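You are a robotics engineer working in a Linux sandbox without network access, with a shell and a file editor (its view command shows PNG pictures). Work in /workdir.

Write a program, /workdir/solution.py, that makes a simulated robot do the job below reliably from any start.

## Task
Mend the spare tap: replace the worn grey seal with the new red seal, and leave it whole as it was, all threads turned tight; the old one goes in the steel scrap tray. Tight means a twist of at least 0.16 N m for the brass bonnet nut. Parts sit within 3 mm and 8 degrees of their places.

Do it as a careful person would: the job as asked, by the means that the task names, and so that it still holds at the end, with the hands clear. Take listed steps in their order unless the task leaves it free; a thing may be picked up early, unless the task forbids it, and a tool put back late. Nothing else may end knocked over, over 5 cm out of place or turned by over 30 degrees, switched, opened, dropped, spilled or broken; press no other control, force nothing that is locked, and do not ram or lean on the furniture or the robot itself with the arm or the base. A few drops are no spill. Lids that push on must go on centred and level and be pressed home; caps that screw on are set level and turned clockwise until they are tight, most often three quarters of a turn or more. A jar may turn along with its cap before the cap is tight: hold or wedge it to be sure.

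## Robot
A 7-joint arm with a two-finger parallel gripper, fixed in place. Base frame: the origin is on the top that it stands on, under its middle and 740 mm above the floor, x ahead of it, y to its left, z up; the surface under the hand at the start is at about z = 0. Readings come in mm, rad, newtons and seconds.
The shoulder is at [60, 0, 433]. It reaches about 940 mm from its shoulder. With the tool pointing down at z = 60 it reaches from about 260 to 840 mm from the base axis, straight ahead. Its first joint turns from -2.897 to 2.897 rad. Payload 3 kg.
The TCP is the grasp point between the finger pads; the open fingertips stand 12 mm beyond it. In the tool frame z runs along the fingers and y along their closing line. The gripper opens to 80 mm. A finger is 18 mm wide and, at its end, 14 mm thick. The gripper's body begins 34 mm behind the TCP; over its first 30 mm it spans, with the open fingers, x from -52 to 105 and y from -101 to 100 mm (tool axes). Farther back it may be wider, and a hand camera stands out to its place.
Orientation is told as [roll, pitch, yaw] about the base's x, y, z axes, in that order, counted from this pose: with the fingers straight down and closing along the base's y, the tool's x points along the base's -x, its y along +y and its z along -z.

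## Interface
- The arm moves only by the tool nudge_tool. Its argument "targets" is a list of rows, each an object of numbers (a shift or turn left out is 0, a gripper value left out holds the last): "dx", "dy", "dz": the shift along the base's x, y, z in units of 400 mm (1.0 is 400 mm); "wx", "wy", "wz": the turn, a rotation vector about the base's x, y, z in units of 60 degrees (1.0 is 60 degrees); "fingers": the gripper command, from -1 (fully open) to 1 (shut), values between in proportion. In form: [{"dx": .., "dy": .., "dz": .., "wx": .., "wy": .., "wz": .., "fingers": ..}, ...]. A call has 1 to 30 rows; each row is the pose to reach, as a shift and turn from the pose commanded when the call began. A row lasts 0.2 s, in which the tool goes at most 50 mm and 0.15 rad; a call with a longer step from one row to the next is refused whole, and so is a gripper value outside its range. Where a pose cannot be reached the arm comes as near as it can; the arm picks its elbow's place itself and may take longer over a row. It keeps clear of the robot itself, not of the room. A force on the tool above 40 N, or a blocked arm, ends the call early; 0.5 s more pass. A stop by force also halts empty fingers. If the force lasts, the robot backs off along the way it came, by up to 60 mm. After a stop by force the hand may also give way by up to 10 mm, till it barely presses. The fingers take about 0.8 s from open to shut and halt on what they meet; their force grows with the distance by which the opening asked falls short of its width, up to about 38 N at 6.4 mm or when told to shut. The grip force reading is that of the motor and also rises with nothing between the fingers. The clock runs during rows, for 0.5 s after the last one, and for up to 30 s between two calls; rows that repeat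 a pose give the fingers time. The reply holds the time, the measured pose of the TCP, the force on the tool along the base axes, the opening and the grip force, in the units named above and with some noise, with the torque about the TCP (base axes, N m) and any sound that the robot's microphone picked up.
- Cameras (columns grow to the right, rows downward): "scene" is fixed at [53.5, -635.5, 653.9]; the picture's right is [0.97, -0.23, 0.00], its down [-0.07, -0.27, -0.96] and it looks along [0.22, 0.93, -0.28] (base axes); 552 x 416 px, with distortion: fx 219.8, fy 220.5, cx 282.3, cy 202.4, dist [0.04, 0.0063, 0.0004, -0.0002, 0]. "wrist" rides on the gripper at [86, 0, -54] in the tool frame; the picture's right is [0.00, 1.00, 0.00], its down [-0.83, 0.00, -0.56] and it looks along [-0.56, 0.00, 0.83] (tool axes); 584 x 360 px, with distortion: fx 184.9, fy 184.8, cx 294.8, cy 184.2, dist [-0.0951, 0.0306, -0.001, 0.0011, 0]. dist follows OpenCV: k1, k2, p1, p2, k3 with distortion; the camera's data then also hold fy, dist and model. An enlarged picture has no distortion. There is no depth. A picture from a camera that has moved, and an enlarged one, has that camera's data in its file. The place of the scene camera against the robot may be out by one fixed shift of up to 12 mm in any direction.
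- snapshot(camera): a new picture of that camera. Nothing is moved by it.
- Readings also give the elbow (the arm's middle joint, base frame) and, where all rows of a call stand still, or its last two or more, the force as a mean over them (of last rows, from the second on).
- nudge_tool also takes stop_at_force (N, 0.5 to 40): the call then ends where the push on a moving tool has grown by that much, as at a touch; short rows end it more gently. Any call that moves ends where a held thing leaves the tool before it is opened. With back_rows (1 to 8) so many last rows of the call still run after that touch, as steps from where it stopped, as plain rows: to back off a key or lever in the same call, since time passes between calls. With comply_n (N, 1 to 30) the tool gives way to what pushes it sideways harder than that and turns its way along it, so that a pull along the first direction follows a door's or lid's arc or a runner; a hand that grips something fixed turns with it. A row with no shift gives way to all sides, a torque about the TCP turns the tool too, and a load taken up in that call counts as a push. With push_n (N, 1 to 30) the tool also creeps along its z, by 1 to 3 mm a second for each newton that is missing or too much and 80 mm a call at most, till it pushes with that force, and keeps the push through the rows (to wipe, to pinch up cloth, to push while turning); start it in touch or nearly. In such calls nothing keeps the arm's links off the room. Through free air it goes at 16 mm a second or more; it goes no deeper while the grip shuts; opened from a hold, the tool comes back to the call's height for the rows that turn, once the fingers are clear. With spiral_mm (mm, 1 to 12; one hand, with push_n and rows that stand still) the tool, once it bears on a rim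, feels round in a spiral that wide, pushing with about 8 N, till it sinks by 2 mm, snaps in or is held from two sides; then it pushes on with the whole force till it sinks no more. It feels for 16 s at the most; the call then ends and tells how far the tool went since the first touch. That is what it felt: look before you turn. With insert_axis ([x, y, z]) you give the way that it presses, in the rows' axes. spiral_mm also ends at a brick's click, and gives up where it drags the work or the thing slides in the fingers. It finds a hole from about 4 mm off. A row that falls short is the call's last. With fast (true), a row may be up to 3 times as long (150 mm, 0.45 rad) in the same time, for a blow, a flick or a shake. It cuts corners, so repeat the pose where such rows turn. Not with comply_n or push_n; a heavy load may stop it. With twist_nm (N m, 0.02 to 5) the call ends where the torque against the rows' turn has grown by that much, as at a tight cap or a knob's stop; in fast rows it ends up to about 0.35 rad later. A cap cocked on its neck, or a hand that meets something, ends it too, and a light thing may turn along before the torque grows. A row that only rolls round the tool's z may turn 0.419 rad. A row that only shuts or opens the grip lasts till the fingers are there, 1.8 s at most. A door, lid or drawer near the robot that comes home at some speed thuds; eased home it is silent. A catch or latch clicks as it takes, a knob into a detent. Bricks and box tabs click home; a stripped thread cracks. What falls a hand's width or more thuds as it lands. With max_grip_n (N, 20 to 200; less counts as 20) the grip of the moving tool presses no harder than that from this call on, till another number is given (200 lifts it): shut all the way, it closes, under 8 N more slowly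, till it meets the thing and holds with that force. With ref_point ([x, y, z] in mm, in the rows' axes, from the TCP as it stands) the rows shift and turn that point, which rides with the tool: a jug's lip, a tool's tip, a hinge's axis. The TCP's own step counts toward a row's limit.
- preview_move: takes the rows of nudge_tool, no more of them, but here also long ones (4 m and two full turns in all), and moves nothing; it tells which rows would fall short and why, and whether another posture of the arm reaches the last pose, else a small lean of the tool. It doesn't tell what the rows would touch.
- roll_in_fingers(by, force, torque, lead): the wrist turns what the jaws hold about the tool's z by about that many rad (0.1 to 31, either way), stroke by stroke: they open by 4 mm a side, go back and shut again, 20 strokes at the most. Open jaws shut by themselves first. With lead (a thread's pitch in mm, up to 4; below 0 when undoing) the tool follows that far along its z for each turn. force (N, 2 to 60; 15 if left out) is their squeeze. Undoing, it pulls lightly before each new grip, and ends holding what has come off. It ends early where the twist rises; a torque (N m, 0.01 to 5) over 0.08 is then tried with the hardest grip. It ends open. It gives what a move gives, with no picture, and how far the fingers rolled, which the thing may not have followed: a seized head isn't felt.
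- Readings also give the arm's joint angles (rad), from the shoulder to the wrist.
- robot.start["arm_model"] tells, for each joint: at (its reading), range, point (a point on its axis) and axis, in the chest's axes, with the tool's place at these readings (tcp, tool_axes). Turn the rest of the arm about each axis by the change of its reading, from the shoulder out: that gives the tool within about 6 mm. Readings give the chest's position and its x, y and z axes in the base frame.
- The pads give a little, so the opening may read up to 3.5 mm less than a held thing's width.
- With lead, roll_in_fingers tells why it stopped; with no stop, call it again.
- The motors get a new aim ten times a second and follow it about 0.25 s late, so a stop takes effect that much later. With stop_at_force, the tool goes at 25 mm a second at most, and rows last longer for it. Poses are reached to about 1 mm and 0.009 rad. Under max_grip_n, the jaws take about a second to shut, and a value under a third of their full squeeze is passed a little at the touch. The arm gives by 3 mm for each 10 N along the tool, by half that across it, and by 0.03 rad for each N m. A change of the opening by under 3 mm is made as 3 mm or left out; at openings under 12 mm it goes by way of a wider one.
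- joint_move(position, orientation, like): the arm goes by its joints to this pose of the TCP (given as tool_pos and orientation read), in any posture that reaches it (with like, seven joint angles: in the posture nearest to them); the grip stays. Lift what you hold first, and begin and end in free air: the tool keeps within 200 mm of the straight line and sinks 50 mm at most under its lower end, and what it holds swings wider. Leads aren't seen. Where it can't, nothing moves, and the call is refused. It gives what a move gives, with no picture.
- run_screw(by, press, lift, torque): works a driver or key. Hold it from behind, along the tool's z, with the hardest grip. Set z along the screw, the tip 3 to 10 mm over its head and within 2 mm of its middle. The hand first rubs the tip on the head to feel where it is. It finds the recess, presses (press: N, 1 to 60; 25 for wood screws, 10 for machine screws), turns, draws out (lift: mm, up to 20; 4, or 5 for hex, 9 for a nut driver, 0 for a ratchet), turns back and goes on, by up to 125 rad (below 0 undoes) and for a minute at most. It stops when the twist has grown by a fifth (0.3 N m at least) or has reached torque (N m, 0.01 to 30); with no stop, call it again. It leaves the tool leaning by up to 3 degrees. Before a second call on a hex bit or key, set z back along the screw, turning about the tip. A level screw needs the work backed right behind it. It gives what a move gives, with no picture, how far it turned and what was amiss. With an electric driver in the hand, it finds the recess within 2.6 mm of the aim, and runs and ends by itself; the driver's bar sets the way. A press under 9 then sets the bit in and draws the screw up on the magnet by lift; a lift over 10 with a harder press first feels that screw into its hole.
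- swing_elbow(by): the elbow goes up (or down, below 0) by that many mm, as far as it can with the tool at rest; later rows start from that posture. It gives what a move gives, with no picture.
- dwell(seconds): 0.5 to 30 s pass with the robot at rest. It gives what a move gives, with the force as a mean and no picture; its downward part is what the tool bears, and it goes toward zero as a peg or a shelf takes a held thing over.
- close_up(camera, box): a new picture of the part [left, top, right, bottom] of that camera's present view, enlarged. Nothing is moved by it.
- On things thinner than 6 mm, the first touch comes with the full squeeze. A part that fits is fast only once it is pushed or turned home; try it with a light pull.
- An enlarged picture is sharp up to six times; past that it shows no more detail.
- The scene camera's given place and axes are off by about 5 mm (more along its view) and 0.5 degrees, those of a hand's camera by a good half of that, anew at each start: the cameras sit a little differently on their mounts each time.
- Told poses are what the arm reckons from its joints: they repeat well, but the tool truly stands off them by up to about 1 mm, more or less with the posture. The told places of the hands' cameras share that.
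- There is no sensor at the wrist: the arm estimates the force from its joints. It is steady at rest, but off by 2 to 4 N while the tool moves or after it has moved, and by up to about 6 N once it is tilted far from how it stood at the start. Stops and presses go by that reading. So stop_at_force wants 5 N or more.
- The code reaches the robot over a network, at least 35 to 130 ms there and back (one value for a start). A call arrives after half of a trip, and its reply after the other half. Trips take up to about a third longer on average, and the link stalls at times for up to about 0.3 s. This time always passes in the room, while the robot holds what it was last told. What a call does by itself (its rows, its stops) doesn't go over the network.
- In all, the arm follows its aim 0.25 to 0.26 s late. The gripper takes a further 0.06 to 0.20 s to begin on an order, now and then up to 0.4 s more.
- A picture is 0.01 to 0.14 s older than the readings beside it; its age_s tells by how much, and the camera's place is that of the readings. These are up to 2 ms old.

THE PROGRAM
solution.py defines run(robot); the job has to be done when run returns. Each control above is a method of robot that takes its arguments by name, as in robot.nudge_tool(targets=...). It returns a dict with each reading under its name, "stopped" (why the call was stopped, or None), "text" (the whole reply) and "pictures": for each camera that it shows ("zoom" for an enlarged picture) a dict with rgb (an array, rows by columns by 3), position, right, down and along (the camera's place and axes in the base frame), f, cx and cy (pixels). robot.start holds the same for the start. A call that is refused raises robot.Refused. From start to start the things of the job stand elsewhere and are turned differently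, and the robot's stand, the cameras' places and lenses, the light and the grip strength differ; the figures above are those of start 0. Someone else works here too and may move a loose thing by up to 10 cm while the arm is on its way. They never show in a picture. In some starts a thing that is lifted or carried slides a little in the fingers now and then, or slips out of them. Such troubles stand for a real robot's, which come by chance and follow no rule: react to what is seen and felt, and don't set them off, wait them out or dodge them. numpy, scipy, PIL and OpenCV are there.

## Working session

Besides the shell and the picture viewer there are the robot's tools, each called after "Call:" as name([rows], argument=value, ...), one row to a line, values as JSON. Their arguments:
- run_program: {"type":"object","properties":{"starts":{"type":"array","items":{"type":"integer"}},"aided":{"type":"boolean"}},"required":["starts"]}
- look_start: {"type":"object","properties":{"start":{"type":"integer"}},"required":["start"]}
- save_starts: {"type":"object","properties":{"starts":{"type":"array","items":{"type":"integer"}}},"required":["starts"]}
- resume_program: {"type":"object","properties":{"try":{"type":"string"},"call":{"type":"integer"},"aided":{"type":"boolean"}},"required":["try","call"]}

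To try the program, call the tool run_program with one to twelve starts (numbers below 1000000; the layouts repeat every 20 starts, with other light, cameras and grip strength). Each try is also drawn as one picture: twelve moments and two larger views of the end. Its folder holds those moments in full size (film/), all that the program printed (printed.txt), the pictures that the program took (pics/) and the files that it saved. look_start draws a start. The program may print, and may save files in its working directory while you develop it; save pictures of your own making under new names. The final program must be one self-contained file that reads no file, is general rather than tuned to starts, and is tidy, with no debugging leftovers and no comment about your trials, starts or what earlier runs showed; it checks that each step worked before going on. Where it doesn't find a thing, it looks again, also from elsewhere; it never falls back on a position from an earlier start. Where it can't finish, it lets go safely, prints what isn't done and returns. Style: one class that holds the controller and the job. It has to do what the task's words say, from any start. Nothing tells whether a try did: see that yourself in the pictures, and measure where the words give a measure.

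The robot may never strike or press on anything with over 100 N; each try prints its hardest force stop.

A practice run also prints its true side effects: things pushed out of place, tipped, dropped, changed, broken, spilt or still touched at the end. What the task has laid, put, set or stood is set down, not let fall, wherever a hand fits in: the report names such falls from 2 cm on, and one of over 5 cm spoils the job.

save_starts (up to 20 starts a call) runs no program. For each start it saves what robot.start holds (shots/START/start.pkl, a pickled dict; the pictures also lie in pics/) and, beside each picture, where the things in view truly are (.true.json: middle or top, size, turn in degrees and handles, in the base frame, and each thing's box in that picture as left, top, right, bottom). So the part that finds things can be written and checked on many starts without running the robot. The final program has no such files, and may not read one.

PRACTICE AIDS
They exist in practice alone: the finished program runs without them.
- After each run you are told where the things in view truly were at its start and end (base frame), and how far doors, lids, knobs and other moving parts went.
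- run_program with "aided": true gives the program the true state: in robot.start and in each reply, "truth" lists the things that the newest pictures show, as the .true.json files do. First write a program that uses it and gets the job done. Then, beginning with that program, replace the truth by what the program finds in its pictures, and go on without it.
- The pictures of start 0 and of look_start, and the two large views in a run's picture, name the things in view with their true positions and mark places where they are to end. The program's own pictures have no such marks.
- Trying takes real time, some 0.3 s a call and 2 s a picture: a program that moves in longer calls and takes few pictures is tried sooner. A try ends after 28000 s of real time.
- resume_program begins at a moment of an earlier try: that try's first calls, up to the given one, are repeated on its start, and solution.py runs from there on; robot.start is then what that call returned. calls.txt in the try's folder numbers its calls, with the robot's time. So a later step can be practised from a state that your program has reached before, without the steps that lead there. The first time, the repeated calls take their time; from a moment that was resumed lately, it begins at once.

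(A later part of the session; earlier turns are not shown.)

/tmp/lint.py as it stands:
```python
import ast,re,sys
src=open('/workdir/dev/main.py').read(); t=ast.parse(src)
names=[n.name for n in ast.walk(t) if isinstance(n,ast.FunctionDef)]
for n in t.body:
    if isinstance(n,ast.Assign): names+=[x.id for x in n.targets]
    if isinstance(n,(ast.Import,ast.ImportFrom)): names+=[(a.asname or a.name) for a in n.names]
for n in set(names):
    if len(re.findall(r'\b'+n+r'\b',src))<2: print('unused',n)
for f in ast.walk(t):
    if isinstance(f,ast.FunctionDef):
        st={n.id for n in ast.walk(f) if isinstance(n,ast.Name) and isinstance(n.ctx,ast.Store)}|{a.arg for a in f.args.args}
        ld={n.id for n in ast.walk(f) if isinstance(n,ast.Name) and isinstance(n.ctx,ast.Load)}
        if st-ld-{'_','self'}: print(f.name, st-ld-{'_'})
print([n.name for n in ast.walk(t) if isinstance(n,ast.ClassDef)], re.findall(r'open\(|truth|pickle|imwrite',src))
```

View /workdir/pics/g.png

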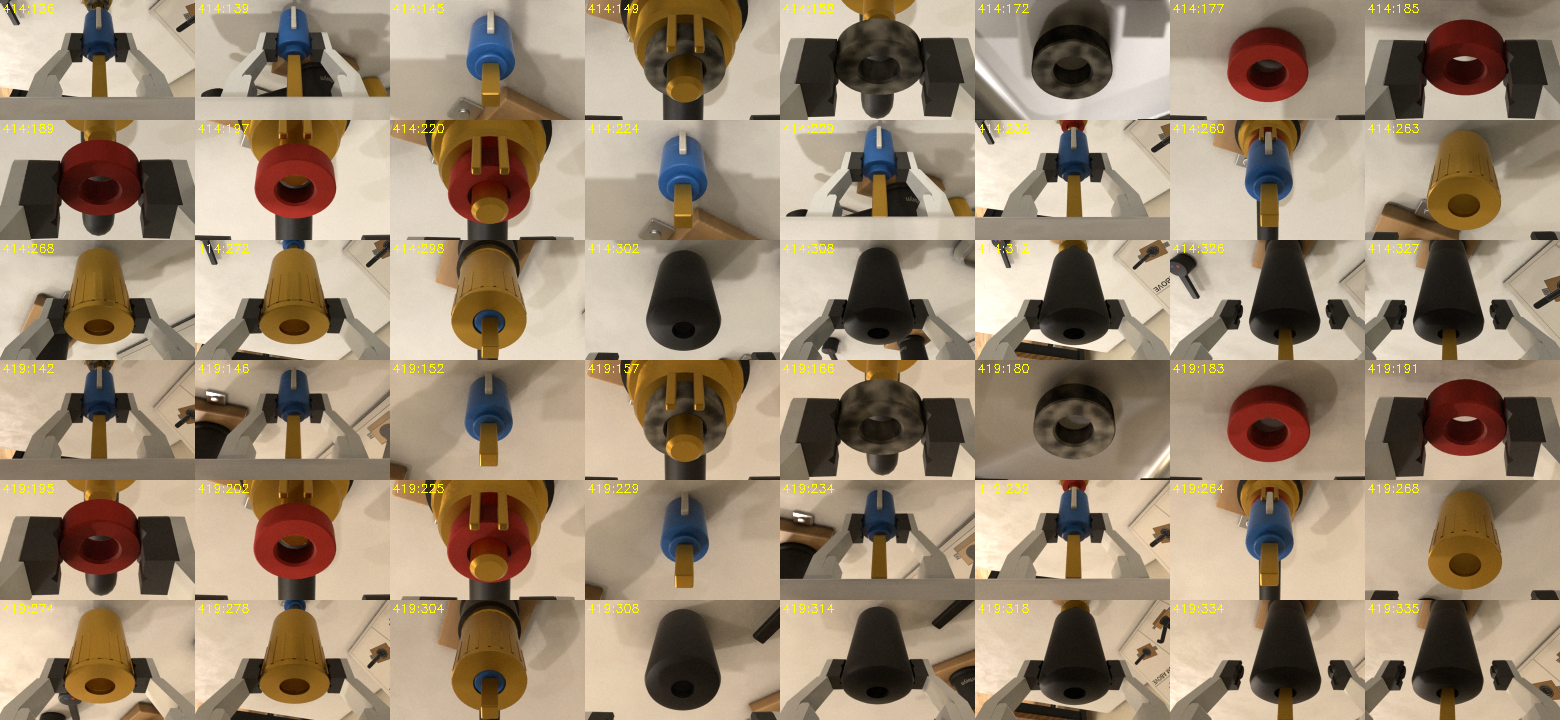

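View /workdir/runs/093_start419/film.png

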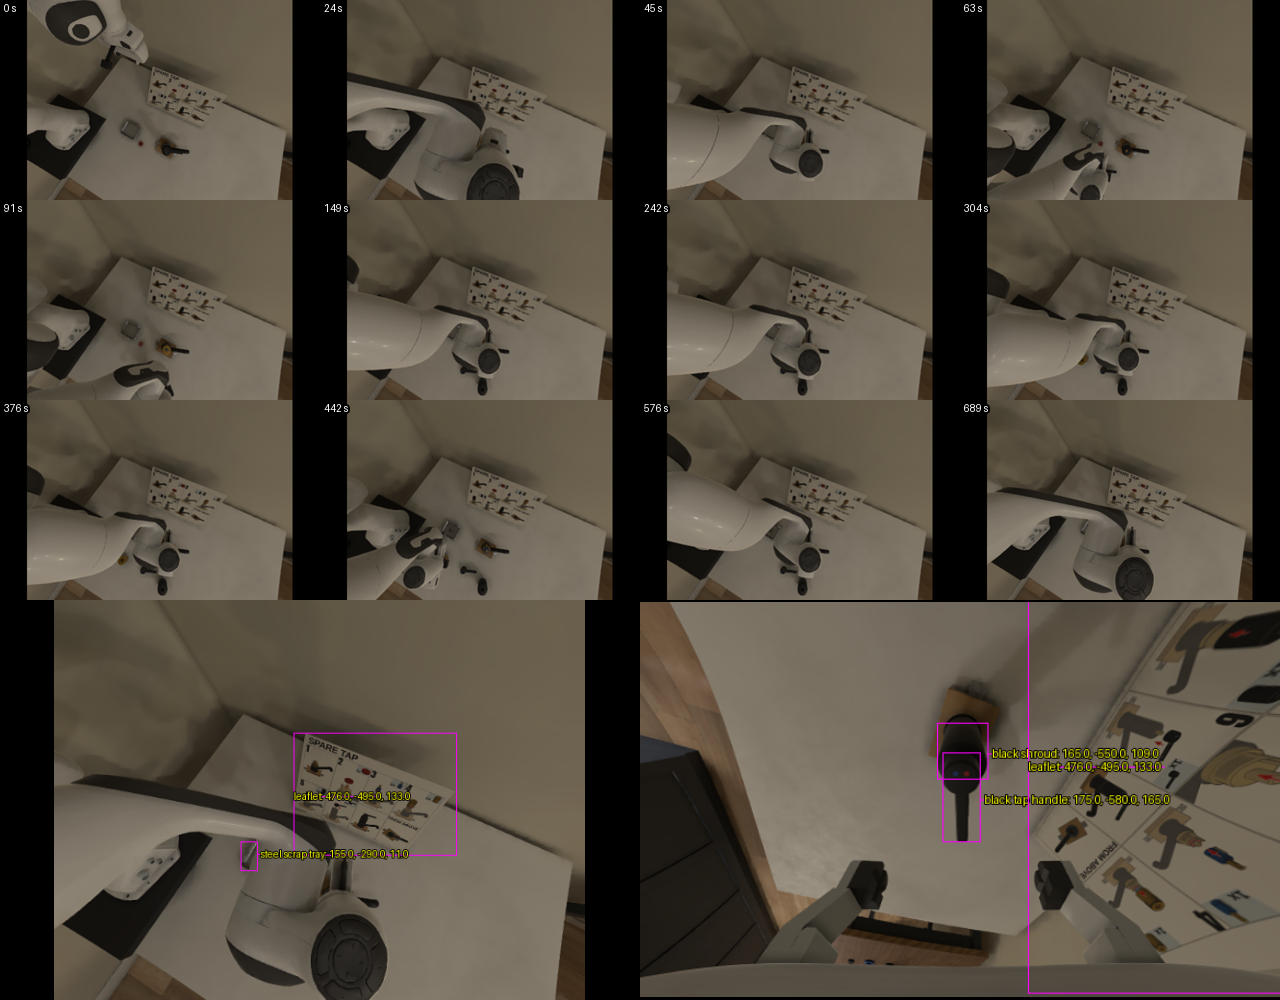

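```bash
cd /workdir && sed -n 1,520p solution.py
```

```text
"""Mend the spare tap: strip it, change the seal and build it up again.

Lengths are in mm and angles in rad. Poses are 4 x 4 frames in the base frame.
The hand's frame lies at the TCP, with z up the fingers, y along their closing
line and x pointing away from the wrist camera. A part's frame lies in the
middle of its underside, with x along the spout once the part is on the tap.
"""

from contextlib import suppress
from itertools import combinations
from types import SimpleNamespace

import cv2
import numpy as np
from numpy.linalg import inv, norm
from scipy.ndimage import gaussian_filter1d
from scipy.optimize import least_squares
from scipy.spatial import ConvexHull, cKDTree
from scipy.spatial.transform import Rotation


def frame(position=(0, 0, 0), yaw=0.0, pitch=0.0):
    pose = np.eye(4)
    pose[:3, :3] = Rotation.from_euler("ZY", [yaw, pitch]).as_matrix()
    pose[:3, 3] = position
    return pose


def twisted(pose, shift=(0, 0, 0), turn=(0, 0, 0), pivot=None):
    """The pose turned by a rotation vector about a point, then shifted."""
    pivot = pose[:3, 3] if pivot is None else pivot
    motion = np.eye(4)
    motion[:3, :3] = Rotation.from_rotvec(turn).as_matrix()
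    motion[:3, 3] = shift + pivot - motion[:3, :3] @ pivot
    return motion @ pose


def raised(pose, height):
    return frame((0, 0, height)) @ pose


def backed(hand, z):
    """The hand drawn back along its fingers to a height."""
    return hand @ frame((0, 0, (z - hand[2, 3]) / hand[2, 2]))


def apply(pose, points):
    return np.asarray(points, float) @ pose[:3, :3].T + pose[:3, 3]


def turn_between(first, second):
    return Rotation.from_matrix(second[:3, :3] @ first[:3, :3].T).as_rotvec()


def yaw_of(pose):
    return np.arctan2(pose[1, 0] - pose[0, 1], pose[0, 0] + pose[1, 1])


def tilt_of(pose):
    return np.arccos(np.clip(pose[2, 2], -1, 1))


def wrap(angle):
    return (angle + np.pi) % (2 * np.pi) - np.pi


def best_of(fits):
    """The best among pairs of a pose and its merit."""
    return max(fits, key=lambda found: found[1])


def circle(radius, z, count=48):
    angles = np.linspace(0, 2 * np.pi, count, endpoint=False)
    return np.c_[radius * np.cos(angles), radius * np.sin(angles), np.full(count, z)]


def lattice(xs, ys, zs):
    return np.stack(np.meshgrid(xs, ys, zs, indexing="ij"), -1).reshape(-1, 3).astype(float)


def solid(colour, points):
    """A convex piece of one colour, given by its corners."""
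    planes = np.unique(ConvexHull(points).equations.round(6), axis=0)
    return SimpleNamespace(colour=colour, points=np.asarray(points, float), planes=planes)


def lathed(colour, *profile):
    return solid(colour, np.vstack([circle(radius, z) for radius, z in profile]))


def block(colour, xs, ys, zs):
    return solid(colour, lattice(xs, ys, zs))


def part(seat, rest, grasp, waist, press, pieces, keyed=False, opening=None, squeeze=0):
    """seat, rest: heights of its underside on the tap when home and when only set on.

    grasp, waist: where along its axis it is gripped when it stands and when it has toppled.
    press: the force that puts it home. squeeze: the opening asked for in the grip.
    """
    radius, corners = pieces[0].points[:, 0].max(), np.vstack([piece.points for piece in pieces])
    return SimpleNamespace(
        seat=seat, rest=rest, grasp=grasp, waist=waist, press=press, pieces=pieces, keyed=keyed, squeeze=squeeze,
        colour=pieces[0].colour, radius=radius, opening=opening or 2 * radius + 22, corners=corners,
        height=corners[:, 2].max())


SEAL_PROFILE = (13.5, 0), (13.9, 0.4), (13.9, 8.4), (13.5, 8.8)
PARTS = {
    "handle": part(153, 153, 14, 3, 11, [
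        lathed("black", (17.8, 0), (17.8, 21.5), (17.1, 23.1), (15.6, 23.7)),
        block("black", (10, 80.2), (-6.1, 6.1), (16.5, 21.7))], keyed=True),
    "shroud": part(67, 68, 70, 55, 30, [lathed("black", (26.3, 0), (26.3, 75.4), (24.7, 79.2), (19, 82.1))]),
    "nut": part(79, 85, 56, 44, 0, [
        lathed("brass", (21.8, 0), (21.8, 62), (21.1, 62.8)),
        lathed("brass", (22.5, 30), (22.5, 57))]),
    "cartridge": part(101, 102, 34, 28, 27, [
        lathed("blue", (13.8, 0), (13.8, 34.9), (12.7, 35.9)),
        lathed("blue", (8.3, 35), (8.3, 39.8)),
        solid("brass", np.vstack([lattice((-x, x), (-y, y), (39.8, 65.2)) for x, y in ((4.2, 3.9), (3.9, 4.2))])),
        block("white", (-17.4, -13), (-2.2, 2.2), (1, 22.7))], keyed=True),
    "old seal": part(92, 108, 13, 4, 0, [lathed("grey", *SEAL_PROFILE)], opening=36),
    "new seal": part(92, 108, 13, 4, 0, [lathed("red", *SEAL_PROFILE)], opening=37, squeeze=24.5),
}
TAP_BODY = [
    lathed("black", (26.5, 22), (26.5, 67)),
    solid("black", [(x, y, z + dz) for x, z in ((20, 48), (132, 116)) for y in (-10, 10)
                    for dz in (-12, 12)]),
    lathed("brass", (22.5, 67), (22.5, 79)),
    lathed("brass", (18.5, 79), (18.5, 92)),
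    lathed("brass", (5.5, 92), (5.5, 111)),
    block("brass", (-18, -14.3), (-5, 5), (92, 110)),
]
WOODEN_BLOCK = solid("brass", apply(frame(yaw=-0.35), lattice((-68, 68), (-36, 36), (0, 22))))
LEAFLET = solid("white", [(x, y, z) for x in (-215, 215) for y, z in ((0, 0), (96, 265), (193, 0))])
TRAY = block("grey", (-55, 55), (-45, 45), (0, 22))
STAND = [block("black", (-200, 150), (-130, 210), (0, 100)), block("white", (-60, 160), (-100, 100), (100, 480))]
DOTS = np.array([[-5, -5, 177.5], [-5, 5, 177.5]])
FINGERTIP = 12.5
HAND_CORNERS = np.array([[-10, 0, -FINGERTIP], [10, 0, -FINGERTIP], [-107, 0, 34], [54, 0, 34]])
GRID = 3
LOOKOUT = 350
TIGHT = 0.4
SHOULDER = np.array([60.0, 0.0, 433.0])
WRIST_MIDDLE = -0.785
BACK_LEAN = -0.35  # with more the wrist camera meets the table
MAST = 1.8  # further to the left the arm comes near the mast on its stand


class TapRepair:
    """The controller and the job.

    A LookupError means that a part is not where it was thought to be, and leads
    to a search and another attempt. A RuntimeError ends the job.
    """

    def __init__(self, robot):
        self.robot = robot
        self.troubles = LookupError, RuntimeError, ValueError, robot.Refused
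        self.read(robot.start)
        self.aim = self.hand.copy()
        self.lens = self.view(robot.start["pictures"]["wrist"], on_wrist=False)
        self.mount = inv(self.hand) @ self.lens.camera
        self.tap = self.tray = self.leaflet = self.table = self.heading = self.keyed_heading = None
        self.places = {}
        self.barred = []
        self.held = self.grip = None
        self.nut_undone = False

    # ------------------------------------------------------------------ moving

    def read(self, reply):
        self.reply = reply
        self.stopped = reply.get("stopped") or ""
        self.hand = np.eye(4)
        self.hand[:3, :3] = Rotation.from_euler("xyz", reply["orientation"]).as_matrix()
        self.hand[:3, 3] = reply["tool_pos"]
        return reply

    def moved(self, reply, goal):
        """Takes in the reply to a move and keeps track of the commanded pose."""
        self.read(reply)
        self.aim = self.hand.copy()
        if goal is not None and "out of reach" in reply["text"]:
            self.stopped = self.stopped or "out of reach"
            self.barred.append(goal)
        if goal is not None and not self.stopped:
            kept = abs(goal[:3, 3] - self.hand[:3, 3]) < 1.3
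            self.aim[:3, 3] = np.where(kept, goal[:3, 3], self.hand[:3, 3])
            if norm(turn_between(goal, self.hand)) < 0.02:
                self.aim[:3, :3] = goal[:3, :3]
        if self.held and ("left the tool" in self.stopped or not self.grips(self.held)):
            raise LookupError(f"the {self.held} slipped")

    def grips(self, name):
        """Whether the fingers press on something about as wide as this part."""
        return self.reply["width"] > 2 * PARTS[name].radius - 9 and self.reply["grip_force"] > 1

    def nudge(self, poses, opening=None, **options):
        rows = []
        for pose in poses:
            step = np.r_[(pose[:3, 3] - self.aim[:3, 3]) / 400, turn_between(self.aim, pose) * 3 / np.pi]
            rows.append(dict(zip(("dx", "dy", "dz", "wx", "wy", "wz"), step.tolist())))
            if opening is not None:
                rows[-1]["fingers"] = float(np.clip(1 - opening / 40, -1, 1))
        self.moved(self.robot.nudge_tool(targets=rows, **options), poses[-1])

    def slide(self, goal, step=30, turn=None, **options):
        """Goes straight to a pose; False if something stopped the hand on the way."""
        shift = goal[:3, 3] - self.aim[:3, 3]
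        turn = turn_between(self.aim, goal) if turn is None else turn
        count = int(max(norm(shift) / step, norm(turn) / 0.1)) + 1
        poses = [twisted(self.aim, shift * k / count, turn * k / count) for k in range(1, count + 1)]
        for first in range(0, count, 25):
            self.nudge(poses[first:first + 25], **options)
            if self.stopped or norm(self.hand[:3, 3] - poses[first:first + 25][-1][:3, 3]) > 15:
                return False
        return True

    def go(self, goal, **options):
        """Goes straight to a pose through free air."""
        for _ in range(2):
            if not self.slide(goal, **options):
                raise LookupError("the hand was held up on its way")
            if norm(self.aim[:3, 3] - goal[:3, 3]) < 0.1:
                return

    def rise(self, height):
        self.go(raised(self.aim, height), step=15)

    def back_off(self, z):
        """Draws the hand back along its fingers to a height; from a low slant it goes straight up and rights itself."""
        if self.aim[2, 2] < 0.85 and self.aim[2, 3] < 130:
            self.slide(self.aim @ frame((0, 0, 35)), step=6)
            inwards = np.r_[SHOULDER[:2] - self.aim[:2, 3], 0]
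            self.slide(twisted(self.aim, 15 * inwards / norm(inwards) + [0, 0, 140 - self.aim[2, 3]]), step=12)
            self.go(self.upright(self.aim[:3, 3], yaw_of(self.aim)))
        if z > self.aim[2, 3] + 1:
            self.slide(backed(self.aim, z), step=15)

    def fingers(self, opening):
        self.nudge([self.aim], opening)
        if self.stopped:  # a stop halts the fingers too
            self.nudge([self.aim], opening)

    def lower(self, goal, beyond=3.0):
        """Comes down on a pose at which contact is expected, and stops at the touch."""
        if self.aim[2, 3] > goal[2, 3] + 3 and not self.slide(raised(goal, 2.5), step=2.5, stop_at_force=8):
            return
        self.slide(raised(goal, -beyond), step=0.6, stop_at_force=6)

    def push(self, home, least):
        """Presses down till the hand stands at this height with this force; yields sideways and rocks what sticks."""
        for _ in range(45):
            before, force = self.hand[2, 3], np.array(self.reply["wrist_force"])
            step = np.r_[0.1 * (force[:2] - np.clip(force[:2], -1, 1)), -1.0 if before < home + 4 else -2.0]
            self.nudge([twisted(self.aim, step * k / 4) for k in range(1, 5)])
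            if not self.stopped and self.hand[2, 3] > max(home + 4, before - 0.6) and force[2] > 8:
                self.nudge([twisted(self.aim, shift) for shift in circle(1.5, 0, 8)] + [self.aim])
            height, force = self.hand[2, 3], self.reply["wrist_force"][2]
            if "snap" in self.reply["text"] and height < home + 8:
                return True
            if self.stopped or force > 34 or height < home - 4 or height < home + 2 and force > least:
                break
        return self.hand[2, 3] < home + 2

    def ease_off(self):
        """Takes the load off the hand."""
        for _ in range(8):
            load = self.reply["wrist_force"][2]
            if load < 4 and not self.stopped:
                return
            self.nudge([raised(self.aim, max(0.3 * load, 1) * k / 6) for k in range(1, 7)])

    def roll(self, by, **options):
        self.moved(self.robot.roll_in_fingers(by=by, lead=float(np.copysign(2, by)), force=30, **options), None)
        return self.stopped

    def turn_to(self, goal, last_joint):
        """Goes straight to a pose, turning the way round that the wrist can go from this angle."""
        way = last_joint - self.posture(goal)[6]
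        way += wrap(yaw_of(goal) - yaw_of(self.aim) - way)
        self.slide(goal, turn=np.array([0, 0, way]))
        self.go(goal)

    def turn_back(self, highest=np.inf):
        """Brings the hand over the tap back to its working heading."""
        goal = self.upright([*self.tap[:2, 3], min(self.hand[2, 3], highest)], self.heading)
        self.turn_to(goal, self.reply["joint angles"][6])

    @staticmethod
    def bearing(position):
        """Azimuth and distance from the arm's first axis."""
        x, y = np.asarray(position)[:2] - SHOULDER[:2]
        return np.arctan2(y, x), np.hypot(x, y)

    @staticmethod
    def at_bearing(azimuth, distance, z):
        return np.r_[SHOULDER[:2] + distance * np.array([np.cos(azimuth), np.sin(azimuth)]), z]

    def wrist_swing(self, position, heading):
        """How far the last joint stands from the middle of its range."""
        return wrap(self.bearing(position)[0] - heading - WRIST_MIDDLE)

    def posture(self, hand):
        """Joint angles for a pose with the whole arm in one upright plane, or None."""
        upper_arm, forearm, hand_length, hand_offset = 326.6, 392.8, 207.0, 88.0
        azimuth, distance = self.bearing(hand[:3, 3])
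        lean = np.arctan2(hand[0, 2] * np.cos(azimuth) + hand[1, 2] * np.sin(azimuth), hand[2, 2])
        out = distance + hand_length * np.sin(lean) - hand_offset * np.cos(lean)
        up = hand[2, 3] - SHOULDER[2] + hand_length * np.cos(lean) + hand_offset * np.sin(lean)
        span = np.hypot(out, up)
        if not 225 < span < 708:
            return None
        elbow = np.pi + 0.467 - np.arccos((upper_arm**2 + forearm**2 - span**2) / (2 * upper_arm * forearm))
        shoulder = np.arctan2(out, up) - 0.255 - np.arccos(
            (upper_arm**2 + span**2 - forearm**2) / (2 * upper_arm * span))
        wrist = np.pi - shoulder - elbow + lean
        if wrist < -0.52 or abs(shoulder) > 1.68:
            return None
        swing = self.wrist_swing(hand[:3, 3], yaw_of(hand))
        return [azimuth, shoulder, 0.0, elbow, 0.0, wrist, WRIST_MIDDLE + swing]

    def can_leave(self, hand, headroom):
        """Whether the arm can take a pose and draw back from it along the fingers."""
        return bool(self.posture(hand) and self.posture(hand @ frame((0, 0, headroom))))

    def upright(self, position, heading, headroom=0):
        """The pose nearest to fingers down that the arm can take at a place."""
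        azimuth = self.bearing(position)[0]
        across = np.array([-np.sin(azimuth), np.cos(azimuth), 0])
        for lean in sorted(np.arange(-8, 15) * 0.05, key=abs):
            hand = twisted(frame(position, heading), turn=across * lean)
            if self.can_leave(hand, headroom):
                return hand
        raise RuntimeError("a place is out of the arm's reach")

    def eased(self, hand):
        """The pose itself if the arm can take it in one plane, else the upright one at its place."""
        return hand if self.posture(hand) else self.upright(hand[:3, 3], yaw_of(hand))

    def jump(self, *goals):
        """Goes by the joints, which keeps the elbow up, to the first of these nearby poses that is not refused."""
        for goal in goals:
            with suppress(self.robot.Refused):
                self.moved(self.robot.joint_move(
                    position=goal[:3, 3].tolist(),
                    orientation=Rotation.from_matrix(goal[:3, :3]).as_euler("xyz").tolist(),
                    like=[float(angle) for angle in self.posture(goal)]), goal)
                break
        else:
            self.moved(self.robot.swing_elbow(by=300), None)
            self.turn_to(goals[0], WRIST_MIDDLE + self.wrist_swing(self.aim[:3, 3], yaw_of(self.aim)))
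        if self.stopped:
            raise LookupError("the arm was held up on its way")

    def straighten(self):
        """Brings the arm back into one upright plane if it has swung its elbow out or turned its wrist over."""
        elbow, _, wrist = np.abs(self.reply["joint angles"][2:5])
        swivel = max(elbow, 0.75 * wrist * (wrist > 0.9))
        self.back_off(self.aim[2, 3] + (swivel > 0.3) * min(40 * swivel**2, max(55, 125 - self.aim[2, 3])))
        if swivel > 0.3:
            (azimuth, distance), z = self.bearing(self.aim[:3, 3]), self.aim[2, 3]
            azimuth = min(azimuth, MAST) if z > LOOKOUT else azimuth
            places = (distance, z), (distance, z + 100), (np.clip(distance, 300, 650), z + 200)
            self.jump(*[self.upright(self.at_bearing(azimuth, *place), yaw_of(self.aim)) for place in places])

    def travel(self, goal, opening=None):
        """Goes up as far as needed, across and down to a pose in free air."""
        self.straighten()
        legs = int(norm(goal[:2, 3] - self.aim[:2, 3]) / 160) + 1
        obstacles, width = self.obstacles(), max(self.reply["width"], opening or 0)
        lowest = max(self.aim[2, 3], goal[2, 3])
        for z in np.arange(lowest, max(lowest + 1, 400), 8):
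            start, end = backed(self.aim, z), backed(goal, z)
            ends = [[*self.bearing(pose[:3, 3]), self.wrist_swing(pose[:3, 3], yaw_of(pose))] for pose in (start, end)]
            path = [self.upright(self.at_bearing(azimuth, distance, z), azimuth - swing - WRIST_MIDDLE)
                    for azimuth, distance, swing in np.linspace(*ends, 16 * legs + 1)]
            if all(self.clearance(obstacles, pose, width, self.held) > 11 for pose in path):
                break
        if z > self.aim[2, 3] + 1:
            self.go(self.eased(start), step=12 if self.held else 30)
        for pose in path[16::16]:
            self.jump(pose)
        if not np.allclose(self.aim, self.eased(end), atol=0.02):
            self.go(self.eased(end))
        if opening is not None or not np.allclose(self.aim, goal, atol=0.02):
            self.go(goal, step=8, opening=opening)

    # ----------------------------------------------------------- keeping clear

    def on_tap(self, name):
        place = self.places.get(name)
        return place is not None and place[2, 3] > 50 and norm(place[:2, 3] - self.tap[:2, 3]) < 15

    def stands(self, name):
        return tilt_of(self.places[name]) < 0.25

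    def middle(self, name):
        return apply(self.places[name], PARTS[name].pieces[0].points.mean(0))

    def obstacles(self, without=()):
        """Points on the tops of all that stands on the table."""
        points = [lattice(np.linspace(-200, 150, 24), np.linspace(-130, 210, 24), [100]),
                  circle(95, 480) + [SHOULDER[0], 0, 0]]
        if self.tap is not None:
            spout = np.linspace([30, 0, 68], [135, 0, 128], 10)
            points += [apply(self.tap, np.vstack([
                circle(27, 79, 16), circle(16, 111, 12), spout + [0, 10, 0], spout - [0, 10, 0],
                apply(frame(yaw=-0.35), lattice(np.linspace(-68, 68, 12), np.linspace(-36, 36, 7), [22]))]))]
        if self.leaflet is not None:
            heights = np.linspace(0, 265, 16)
            points += [apply(self.leaflet, lattice(np.linspace(-215, 215, 30), [depth], [height]))
                       for height in heights for depth in (height * 0.364, 193 - height * 0.364)]
        if self.tray is not None and "tray" not in without:
            points += [apply(self.tray, lattice(np.linspace(-55, 55, 10), np.linspace(-45, 45, 8), [22]))]
        for name, place in self.places.items():
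            if name not in without:
                for piece in PARTS[name].pieces:
                    corners = piece.points[::4] if len(piece.points) > 16 else piece.points
                    middle = piece.points.mean(0)
                    points += [apply(place, corners), apply(place, (corners + middle) / 2)]
        return np.vstack(points)

    def clearance(self, obstacles, hand, width, carried=None):
        """Distance between the hand, with what it carries, and the obstacles."""
        x, y, z = apply(inv(hand), obstacles).T
        boxes = [(-10, 10, width / 2 + 15, -FINGERTIP), (-14, 14, width / 2 + 28, 8),
                 (-14, 14, width / 2 + 50, 20), (-36, 36, 102, 34), (-107, 54, 26, 34)]
        if carried:
            grip = self.grip if carried == self.held else frame((0, 0, -PARTS[carried].grasp))
            corners = apply(grip, PARTS[carried].corners)
            boxes.append((corners[:, 0].min(), corners[:, 0].max(), abs(corners[:, 1]).max(), corners[:, 2].min()))
        nearest = np.inf
        for back, front, side, bottom in boxes:
            gaps = np.array([np.maximum(back - x, x - front), abs(y) - side, bottom - z])
            nearest = min(nearest, (norm(np.maximum(gaps, 0), axis=0) + np.minimum(gaps.max(0), 0)).min())
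        return nearest

    def hands(self, position, headings, pitches=((0, 0),)):
        """The poses that the wrist allows at a place, each with its cost; headings and pitches come with theirs."""
        for heading, cost in headings:
            swing = abs(self.wrist_swing(position, heading))
            if swing < 2.72:
                hand = self.upright(position, heading, headroom=45)
                for pitch, extra in pitches:
                    leaning = hand @ frame(pitch=pitch)
                    if not pitch or self.can_leave(leaning, 80):
                        yield cost + extra + 8 * max(0, swing - 1.8), leaning

    def roomiest(self, hands, width, without=(), carried=None):
        """Cost, clearance and pose of the best among poses of the hand."""
        obstacles, best = self.obstacles(without), (np.inf, -np.inf, None)
        for cost, hand in sorted(hands, key=lambda entry: entry[0]):
            if cost - 30 > best[0]:
                break
            if any(norm(pose[:3, 3] - hand[:3, 3]) < 130 and norm(turn_between(pose, hand)) < 0.14
                   for pose in self.barred):
                continue
            room = self.clearance(obstacles, hand, width, carried)
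            cost += 200 * (room < 3) + 200 * (room < 0) - min(room, 30)
            if cost < best[0]:
                best = cost, room, hand
        return best

    def openness(self, spot, obstacles):
        """How far a place on the table is from all that is tall."""
        return norm(obstacles[obstacles[:, 2] > 50, :2] - spot[:2], axis=1).min()

    def free_spots(self):
        """Places on the bare table near the tap and out of the way, each with its cost."""
        spots = apply(self.tap, np.vstack([circle(radius, 0, 36) for radius in range(115, 320, 25)]))
        obstacles = self.obstacles()
        for spot, margin in zip(spots, self.table_margin(spots)):
            azimuth, distance = self.bearing(spot)
            if 330 < distance < 690 and azimuth < MAST and margin > 70:
                cost = 0.3 * norm(spot - self.tap[:3, 3]) + 0.7 * max(0, abs(distance - 480) - 100)
                cost += max(0, 220 - margin) + max(0, 170 - self.openness(spot, obstacles))
                cost += max(0, 150 - norm(spot - self.tray[:3, 3]))
                cost += sum(max(0, (160 if other == "new seal" else 130) - norm(spot - place[:3, 3]))
                            for other, place in self.places.items() if not self.on_tap(other))
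                yield cost / 6, spot

    def viewpoint(self, spot):
        """A low pose of the hand from which the camera sees a place on the table, with the tap behind it."""
        def hidden(hand):
            view = SimpleNamespace(**{**vars(self.lens), "camera": hand @ self.mount, "hand": hand})
            return 1 - self.in_sight(view, self.ground(spot, 24, spot[2]), ["tray"]).mean()

        towards = np.arctan2(*(self.tap[:2, 3] - spot[:2])[::-1])
        azimuth, distance = self.bearing(spot)
        azimuth, distance = min(azimuth, MAST + 0.1), np.clip(distance, 290, 740)
        headings = [(towards + turn, 5 * abs(turn)) for turn in np.arange(-3, 3.1, 0.5)]
        hands = [(cost + z / 3 + 150 * hidden(hand), hand) for z in (140, 190, 240, 300)
                 for cost, hand in self.hands(self.at_bearing(azimuth, distance, z), headings)]
        hand = self.roomiest(hands, 80, carried=self.held)[2]
        if hand is None:
            raise RuntimeError("a place is out of the arm's reach")
        return hand

    # ------------------------------------------------------------------ seeing

    def view(self, picture, on_wrist=True):
        """A picture with its camera, whose frame has x to the right, y down and z along the view."""
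        camera = frame(picture["position"])
        camera[:3, :3] = np.transpose([picture["right"], picture["down"], picture["along"]])
        return SimpleNamespace(
            rgb=picture["rgb"], camera=self.hand @ self.mount if on_wrist else camera, hand=self.hand,
            focal=np.array([picture["f"], picture.get("fy", picture["f"])], float),
            middle=np.array([picture["cx"], picture["cy"]], float),
            distortion=picture.get("dist"), width=self.reply["width"], maps={})

    @staticmethod
    def moved_to(view, camera):
        return SimpleNamespace(**{**vars(view), "camera": camera})

    def snapshot(self, camera="wrist"):
        return self.view(self.robot.snapshot(camera=camera)["pictures"][camera], camera == "wrist")

    def close_up(self, points):
```

```bash
cd /workdir && python3 /tmp/lint.py; grep -nE "open\(|imwrite|imread|pickle|truth|np\.save|np\.load|^class |^def |^import|^from|print\(" solution.py; for r in runs/092_* runs/093_*; do cmp -s $r/solution.py solution.py && s=same || s=DIFF; echo "$r $s $(grep -i roll_in $r/calls.txt | tail -1 | cut -c1-220)"; done
```

```text
unused __init__
['TapRepair'] []
9:from contextlib import suppress
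10:from itertools import combinations
11:from types import SimpleNamespace
13:import cv2
14:import numpy as np
15:from numpy.linalg import inv, norm
16:from scipy.ndimage import gaussian_filter1d
17:from scipy.optimize import least_squares
18:from scipy.spatial import ConvexHull, cKDTree
19:from scipy.spatial.transform import Rotation
22:def frame(position=(0, 0, 0), yaw=0.0, pitch=0.0):
29:def twisted(pose, shift=(0, 0, 0), turn=(0, 0, 0), pivot=None):
38:def raised(pose, height):
42:def backed(hand, z):
47:def apply(pose, points):
51:def turn_between(first, second):
55:def yaw_of(pose):
59:def tilt_of(pose):
63:def wrap(angle):
67:def best_of(fits):
72:def circle(radius, z, count=48):
77:def lattice(xs, ys, zs):
81:def solid(colour, points):
87:def lathed(colour, *profile):
91:def block(colour, xs, ys, zs):
95:def part(seat, rest, grasp, waist, press, pieces, keyed=False, opening=None, squeeze=0):
150:class TapRepair:
1585:                print(f"Trying again: {trouble}.")
1611:            print("The tap is mended.")
1613:            print(f"Stopped: {trouble}. Not done:",
1618:def run(robot):
runs/092_start401 same 261 585.9 s roll_in_fingers
runs/092_start402 same 272 626.0 s roll_in_fingers
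runs/092_start403 same 256 573.6 s roll_in_fingers
runs/092_start404 same 322 706.0 s roll_in_fingers
runs/092_start405 same 283 633.6 s roll_in_fingers
runs/092_start406 same 302 622.9 s roll_in_fingers
runs/092_start407 same 254 562.4 s roll_in_fingers
runs/092_start408 same 263 633.5 s roll_in_fingers
runs/092_start409 same 253 569.2 s roll_in_fingers
runs/092_start410 same 412 840.9 s roll_in_fingers
runs/092_start411 same 86 219.9 s roll_in_fingers
runs/092_start412 same 259 565.5 s roll_in_fingers
runs/093_start413 same 307 708.0 s roll_in_fingers
runs/093_start414 same 252 573.1 s roll_in_fingers
runs/093_start415 same 256 582.9 s roll_in_fingers
runs/093_start416 same 309 679.6 s roll_in_fingers
runs/093_start417 same 266 592.9 s roll_in_fingers
runs/093_start418 same 310 635.0 s roll_in_fingers
runs/093_start419 same 258 590.9 s roll_in_fingers
runs/093_start420 same 256 583.5 s roll_in_fingers
```

```bash
cd /workdir && sed -n 1330,1619p solution.py
```

```text
            self.turn_back(spec.rest + spec.grasp)
        raise RuntimeError("the nut does not come undone")

    def draw_off(self):
        """Turns the nut a little further under a light pull; whether that takes it over the end of its thread."""
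        spec = PARTS["nut"]
        self.turn_back(spec.rest + spec.grasp)
        self.fingers(0)
        height = self.hand[2, 3]
        self.slide(raised(self.aim, 4), step=0.5)
        self.nudge([twisted(self.aim, turn=(0, 0, 0.03 * k)) for k in range(1, 16)], twist_nm=0.5)
        free = self.hand[2, 3] > height + 2 and self.grips("nut")
        if not free:
            self.fingers(spec.opening)
        return free

    def tap_top(self):
        return max([111] + [place[2, 3] + PARTS[name].height for name, place in self.places.items()
                            if self.on_tap(name)])

    def underside(self):
        """Height of the held part's underside."""
        return (self.hand @ self.grip)[2, 3]

    def carrying_to(self, position, heading, yaw=None):
        """The hand's pose that has the held part upright at a place, and at this yaw if one is given."""
        level = frame(yaw=heading + yaw_of(self.grip) if yaw is None else yaw)
        if tilt_of(self.grip) < 0.025:
            hand = frame(yaw=yaw_of(level) - yaw_of(self.grip))
        else:
            hand = level @ inv(self.grip)
        hand[:3, 3] = position - hand[:3, :3] @ self.grip[:3, 3]
        return hand

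    def release(self):
        """Lets the held part go and draws back to where it can be seen."""
        name, pose = self.held, self.hand @ self.grip
        self.held, self.places[name] = None, frame(pose[:3, 3], yaw_of(pose)) if tilt_of(pose) < 0.2 else pose
        before = np.array(self.reply["wrist_force"])
        for count in range(8):
            start = self.hand
            self.fingers(PARTS[name].opening)
            pull, drift = (self.reply["wrist_force"] - before) @ start[:3, 1], (inv(start) @ self.hand)[1, 3]
            if not self.on_tap(name) or abs(pull) < 7 and abs(drift) < 4:
                break
            self.peel_off(name, gently=count < 2)
        if self.clings(name):
            raise LookupError(f"the {name} clings to a finger")
        self.back_off(self.over(name, self.aim)[2, 3])

    def clings(self, name):
        """Whether the shroud has gone along with one of the opening fingers."""
        slack = self.reply["width"] / 2 - PARTS[name].radius
        return name == "shroud" and self.grip is not None and any(self.in_hand(name, side * slack) for side in (-1, 1))

    def peel_off(self, name, gently):
        """Frees a finger that clings to a part on the tap: rocks the pad, or else twists the hand round the part."""
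        hand = self.upright([*self.tap[:2, 3], self.aim[2, 3]], yaw_of(self.aim))
        self.fingers(2 * PARTS[name].radius + 9)
        if gently:
            for pitch in 0.15, -0.15, 0:
                self.slide(hand @ frame(pitch=pitch), stop_at_force=20)
        else:
            self.slide(twisted(hand, turn=(0, 0, np.copysign(0.6, self.wrist_swing(hand[:3, 3], yaw_of(hand))))))
            self.slide(hand)

    def park(self, name):
        """Stands the held part on the table, so that it can be gripped from there for the tap."""
        spec, turn = PARTS[name], yaw_of(self.grip)
        headings = [(self.heading_for(name) + swing, abs(swing)) for swing in np.arange(-3, 3.1, 0.3)]
        hands = [(cost + extra + 20 * spec.keyed * (abs(self.wrist_swing(spot, yaw_of(hand) + turn)) > 2.2), hand)
                 for cost, spot in self.free_spots() for extra, hand in self.hands(spot + [0, 0, spec.grasp], headings)]
        _, room, hand = self.roomiest(hands, spec.opening, carried=name if tilt_of(self.grip) < 0.12 else None)
        if room < 3:
            raise RuntimeError(f"there is no room to put the {name} down")
        spot = np.r_[hand[:2, 3], 0]
        self.travel(raised(self.carrying_to(spot, yaw_of(hand)), 14))
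        self.look_in_hand()
        self.lower(self.carrying_to(spot, yaw_of(hand)), beyond=5)
        self.release()
        self.places[name][2, 3] = 0
        self.measure(name)

    def tumble(self, name):
        """Puts a toppled part down with the hand leaning so far that it stands again, or at least lies better."""
        spec, held = PARTS[name], apply(self.grip, PARTS[name].corners)
        slant = np.arctan2(self.grip[0, 2], self.grip[2, 2])
        tipping = np.arctan2(2 * spec.radius, spec.height)
        choices = []
        for pitch in np.arange(BACK_LEAN, 1.25, 0.05):
            part_depth, hand_depth = (-apply(frame(pitch=pitch), points)[:, 2].min() for points in (held, HAND_CORNERS))
            drop, tilt = max(0, hand_depth + 3 - part_depth), abs(wrap(slant + pitch))
            cost = min(15 * (tilt / tipping) ** 2, 18 + 30 * (tilt - np.pi / 2) ** 2)
            choices.append((cost + drop, pitch, part_depth + drop))
        _, pitch, z = min(choices)
        tilt, obstacles, hands = wrap(slant + pitch), self.obstacles(), []
        for cost, spot in self.free_spots():
            for heading in self.bearing(spot)[0] + np.array([0, np.pi])[:1 + (pitch < 0.5)]:
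                hand = frame(spot + [0, 0, z], heading, pitch)
                anew = frame(spot + [0, 0, 17], heading + np.pi * (tilt > 0), BACK_LEAN)
                if self.posture(hand) and self.posture(raised(hand @ frame((0, 0, 35)), 140 - z)):
                    handy = abs(tilt) < tipping or self.can_leave(anew, 80) and self.clearance(obstacles, anew, 80) > 10
                    hands.append((cost + 50 * (not handy), hand))
        _, room, hand = self.roomiest(hands, 80, carried=name)
        if room < 3:
            raise RuntimeError(f"there is no room to stand the {name} up")
        self.travel(self.upright([*hand[:2, 3], 120], yaw_of(hand)))
        self.go(raised(hand, 120 - z))
        self.go(raised(hand, 12), step=12)
        self.lower(hand, beyond=1)
        self.release()
        self.find_again(name, self.middle(name))

    def set_down(self, name):
        (self.park if tilt_of(self.grip) < 0.45 else self.tumble)(name)

    def move_aside(self, name):
        self.pick(name)
        self.set_down(name)

    def take_off(self, name):
        if self.held or self.on_tap(name):
            self.move_aside(name)

    def scrap(self, name):
        """Takes the old seal off its post and lays it in the tray."""
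        if not self.held and self.in_tray(name):
            return
        self.fetch(name)
        for _ in range(4):
            self.travel(self.viewpoint(self.tray[:3, 3]))
            before, self.tray = self.tray, self.spot_tray([self.snapshot()], self.tray[:2, 3], 210)
            if self.tray is None:
                self.find_tray(before[:3, 3])
            elif norm(before[:2, 3] - self.tray[:2, 3]) < 25:
                break
        headings = [(self.heading + turn, abs(turn)) for turn in np.arange(-3.1, 3.2, 0.15)]
        hands = [(cost + 40 * tilt_of(hand) + norm(spot[:2] - self.tray[:2, 3]), hand)
                 for spot in apply(self.tray, lattice([-10, 0, 10], [-5, 0, 5], [4 + FINGERTIP]))
                 for cost, hand in self.hands(spot, headings, [(0, 0), (-0.25, 20), (0.25, 20)])]
        _, room, hand = self.roomiest(hands, PARTS[name].opening, ["tray"])
        if room < 0:
            raise RuntimeError("there is no room for the hand at the tray")
        self.travel(backed(hand, 55))
        self.lower(raised(hand, max(0, 4 - (hand @ self.grip)[2, 3])), beyond=6)
        self.rise(1.5)
        self.release()
        self.places[name] = frame([*self.places[name][:2, 3], 4])
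        self.measure(name, least=0.4)  # grey on steel shows only faintly
        if not self.in_tray(name):
            raise LookupError("the old seal is not in the tray")

    def in_tray(self, name):
        return (abs(apply(inv(self.tray), self.places[name][:3, 3])) < [45, 35, 15]).all()

    def put_on(self, name):
        """Fetches a part, sets it on the tap and drives it home."""
        spec = PARTS[name]
        self.fetch(name)
        heading, yaw = self.heading_for(name), yaw_of(self.tap)
        if not (spec.keyed or name == "shroud" and abs(wrap(yaw - yaw_of(self.grip) - heading)) < 0.6):
            yaw = None
        hover = np.r_[self.tap[:2, 3], self.tap_top() + 12]
        self.travel(self.carrying_to(hover, heading, yaw))
        self.look_in_hand()
        self.go(self.carrying_to(hover, heading, yaw))
        goal = self.carrying_to(np.r_[self.tap[:2, 3], spec.rest], heading, yaw)
        self.lower(goal, beyond=2 if name == "new seal" else 3)
        if self.underside() > spec.rest + 3.5:
            self.nudge([self.aim] * 3, push_n=7, spiral_mm=3)
        astray = self.underside() > spec.rest + 3.5 or norm(self.hand[:2, 3] - goal[:2, 3]) > 4.5
        if astray or spec.press and not self.push(goal[2, 3], spec.press):
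            self.ease_off()
            self.lift_off(name)
            self.park(name)
            raise LookupError(f"the {name} did not go on")
        self.ease_off()
        if name == "nut":
            self.tighten()
        else:
            self.release()
        if name == "new seal":
            self.press_seal_home()
        self.places[name] = raised(self.tap, spec.seat)
        self.travel(self.over(name, self.grasp_pose(name)[0]))
        self.measure(name)
        if not -6 < self.places[name][2, 3] - spec.seat < 3 + (name == "new seal"):
            raise LookupError(f"the {name} is not home")
        self.places[name] = raised(self.tap, spec.seat)

    def press_seal_home(self):
        """Pushes the seal down its post with the fingertips; the cartridge gives it the last bit."""
        home = PARTS["new seal"].seat + PARTS["new seal"].height + FINGERTIP - 0.3
        self.measure("new seal")
        if norm(self.places["new seal"][:2, 3] - self.tap[:2, 3]) > 2.5:
            raise LookupError("the new seal sits askew on its post")
        self.fingers(17)
        for _ in range(3):
            self.lower(self.upright([*self.tap[:2, 3], home + 16], self.heading))
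            done = self.push(home, -np.inf)
            self.ease_off()
            self.go(self.upright([*self.tap[:2, 3], 140], self.heading), step=6)
            if done:
                return
        raise LookupError("the new seal jammed on its post")

    def tighten(self):
        self.held, self.nut_undone = None, False
        for _ in range(8):
            tight = "torque asked for" in self.roll(2 * np.pi, torque=TIGHT)
            self.turn_back()
            if tight:
                self.go(self.upright([*self.tap[:2, 3], 200], self.heading), step=15)
                return
        raise RuntimeError("the nut does not come tight")

    def in_hand(self, name, shift):
        """Whether a picture shows a part as it was gripped, but for a shift along the closing line."""
        pose = self.hand @ frame((0, shift, 0)) @ self.grip
        found, match = self.fit(self.close_up_of(name, pose), name, pose, (0, 1, 2, 4, 5))
        moved = apply(inv(self.hand), [found[:3, 3], pose[:3, 3]])
        return match > 0.7 and (abs(moved[0] - moved[1]) < [12, 4, 12]).all()

    def lower_by_feel(self):
        """Lowers what the hand holds, however it sits there, till it touches the table."""
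        if norm(self.aim[:2, 3] - self.tap[:2, 3]) < 60:
            spot = min(self.free_spots(), key=lambda entry: entry[0])[1]
            self.travel(self.upright([*spot[:2], self.aim[2, 3] + 30], self.bearing(spot)[0]))
        self.slide(raised(self.aim, -self.aim[2, 3]), step=2.5, stop_at_force=8)

    def recover(self, name):
        """Finds out where a part has got to."""
        if self.held:
            if self.grips(name):
                if self.in_hand(name, 0):
                    return
                self.lower_by_feel()
            self.places[name], self.held = self.hand @ self.grip, None
        last = self.places.get(name, self.hand)
        self.fingers(PARTS[name].opening)
        if self.clings(name):
            self.places[name] = self.hand @ self.grip
            self.close_on(name)
            self.put_on(name)
        else:
            self.back_off(self.aim[2, 3] + 40)
            self.find_part(name, last)

    def attempt(self, step, name):
        for count in range(8):
            try:
                if count:
                    self.recover(name)
                return step(name)
            except LookupError as trouble:
                print(f"Trying again: {trouble}.")
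        raise RuntimeError(f"the {name} could not be handled")

    def withdraw(self):
        """Sets down what the hand may still hold and draws it clear."""
        with suppress(*self.troubles):
            self.ease_off()
            if self.held:
                self.set_down(self.held)
        with suppress(*self.troubles):
            if self.held:
                self.lower_by_feel()
        with suppress(*self.troubles):
            self.held = None
            self.fingers(self.reply["width"] + 20)
            self.back_off(290)

    def run(self):
        steps = [(self.take_off, name) for name in ("handle", "shroud", "nut", "cartridge")]
        steps += [(self.scrap, "old seal")]
        steps += [(self.put_on, name) for name in ("new seal", "cartridge", "nut", "shroud", "handle")]
        try:
            self.survey()
            while steps:
                self.attempt(*steps[0])
                steps.pop(0)
            print("The tap is mended.")
        except self.troubles as trouble:
            print(f"Stopped: {trouble}. Not done:",
                  ", ".join(f"{step.__name__.replace('_', ' ')} the {name}" for step, name in steps))
        self.withdraw()


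def run(robot):
    TapRepair(robot).run()
```

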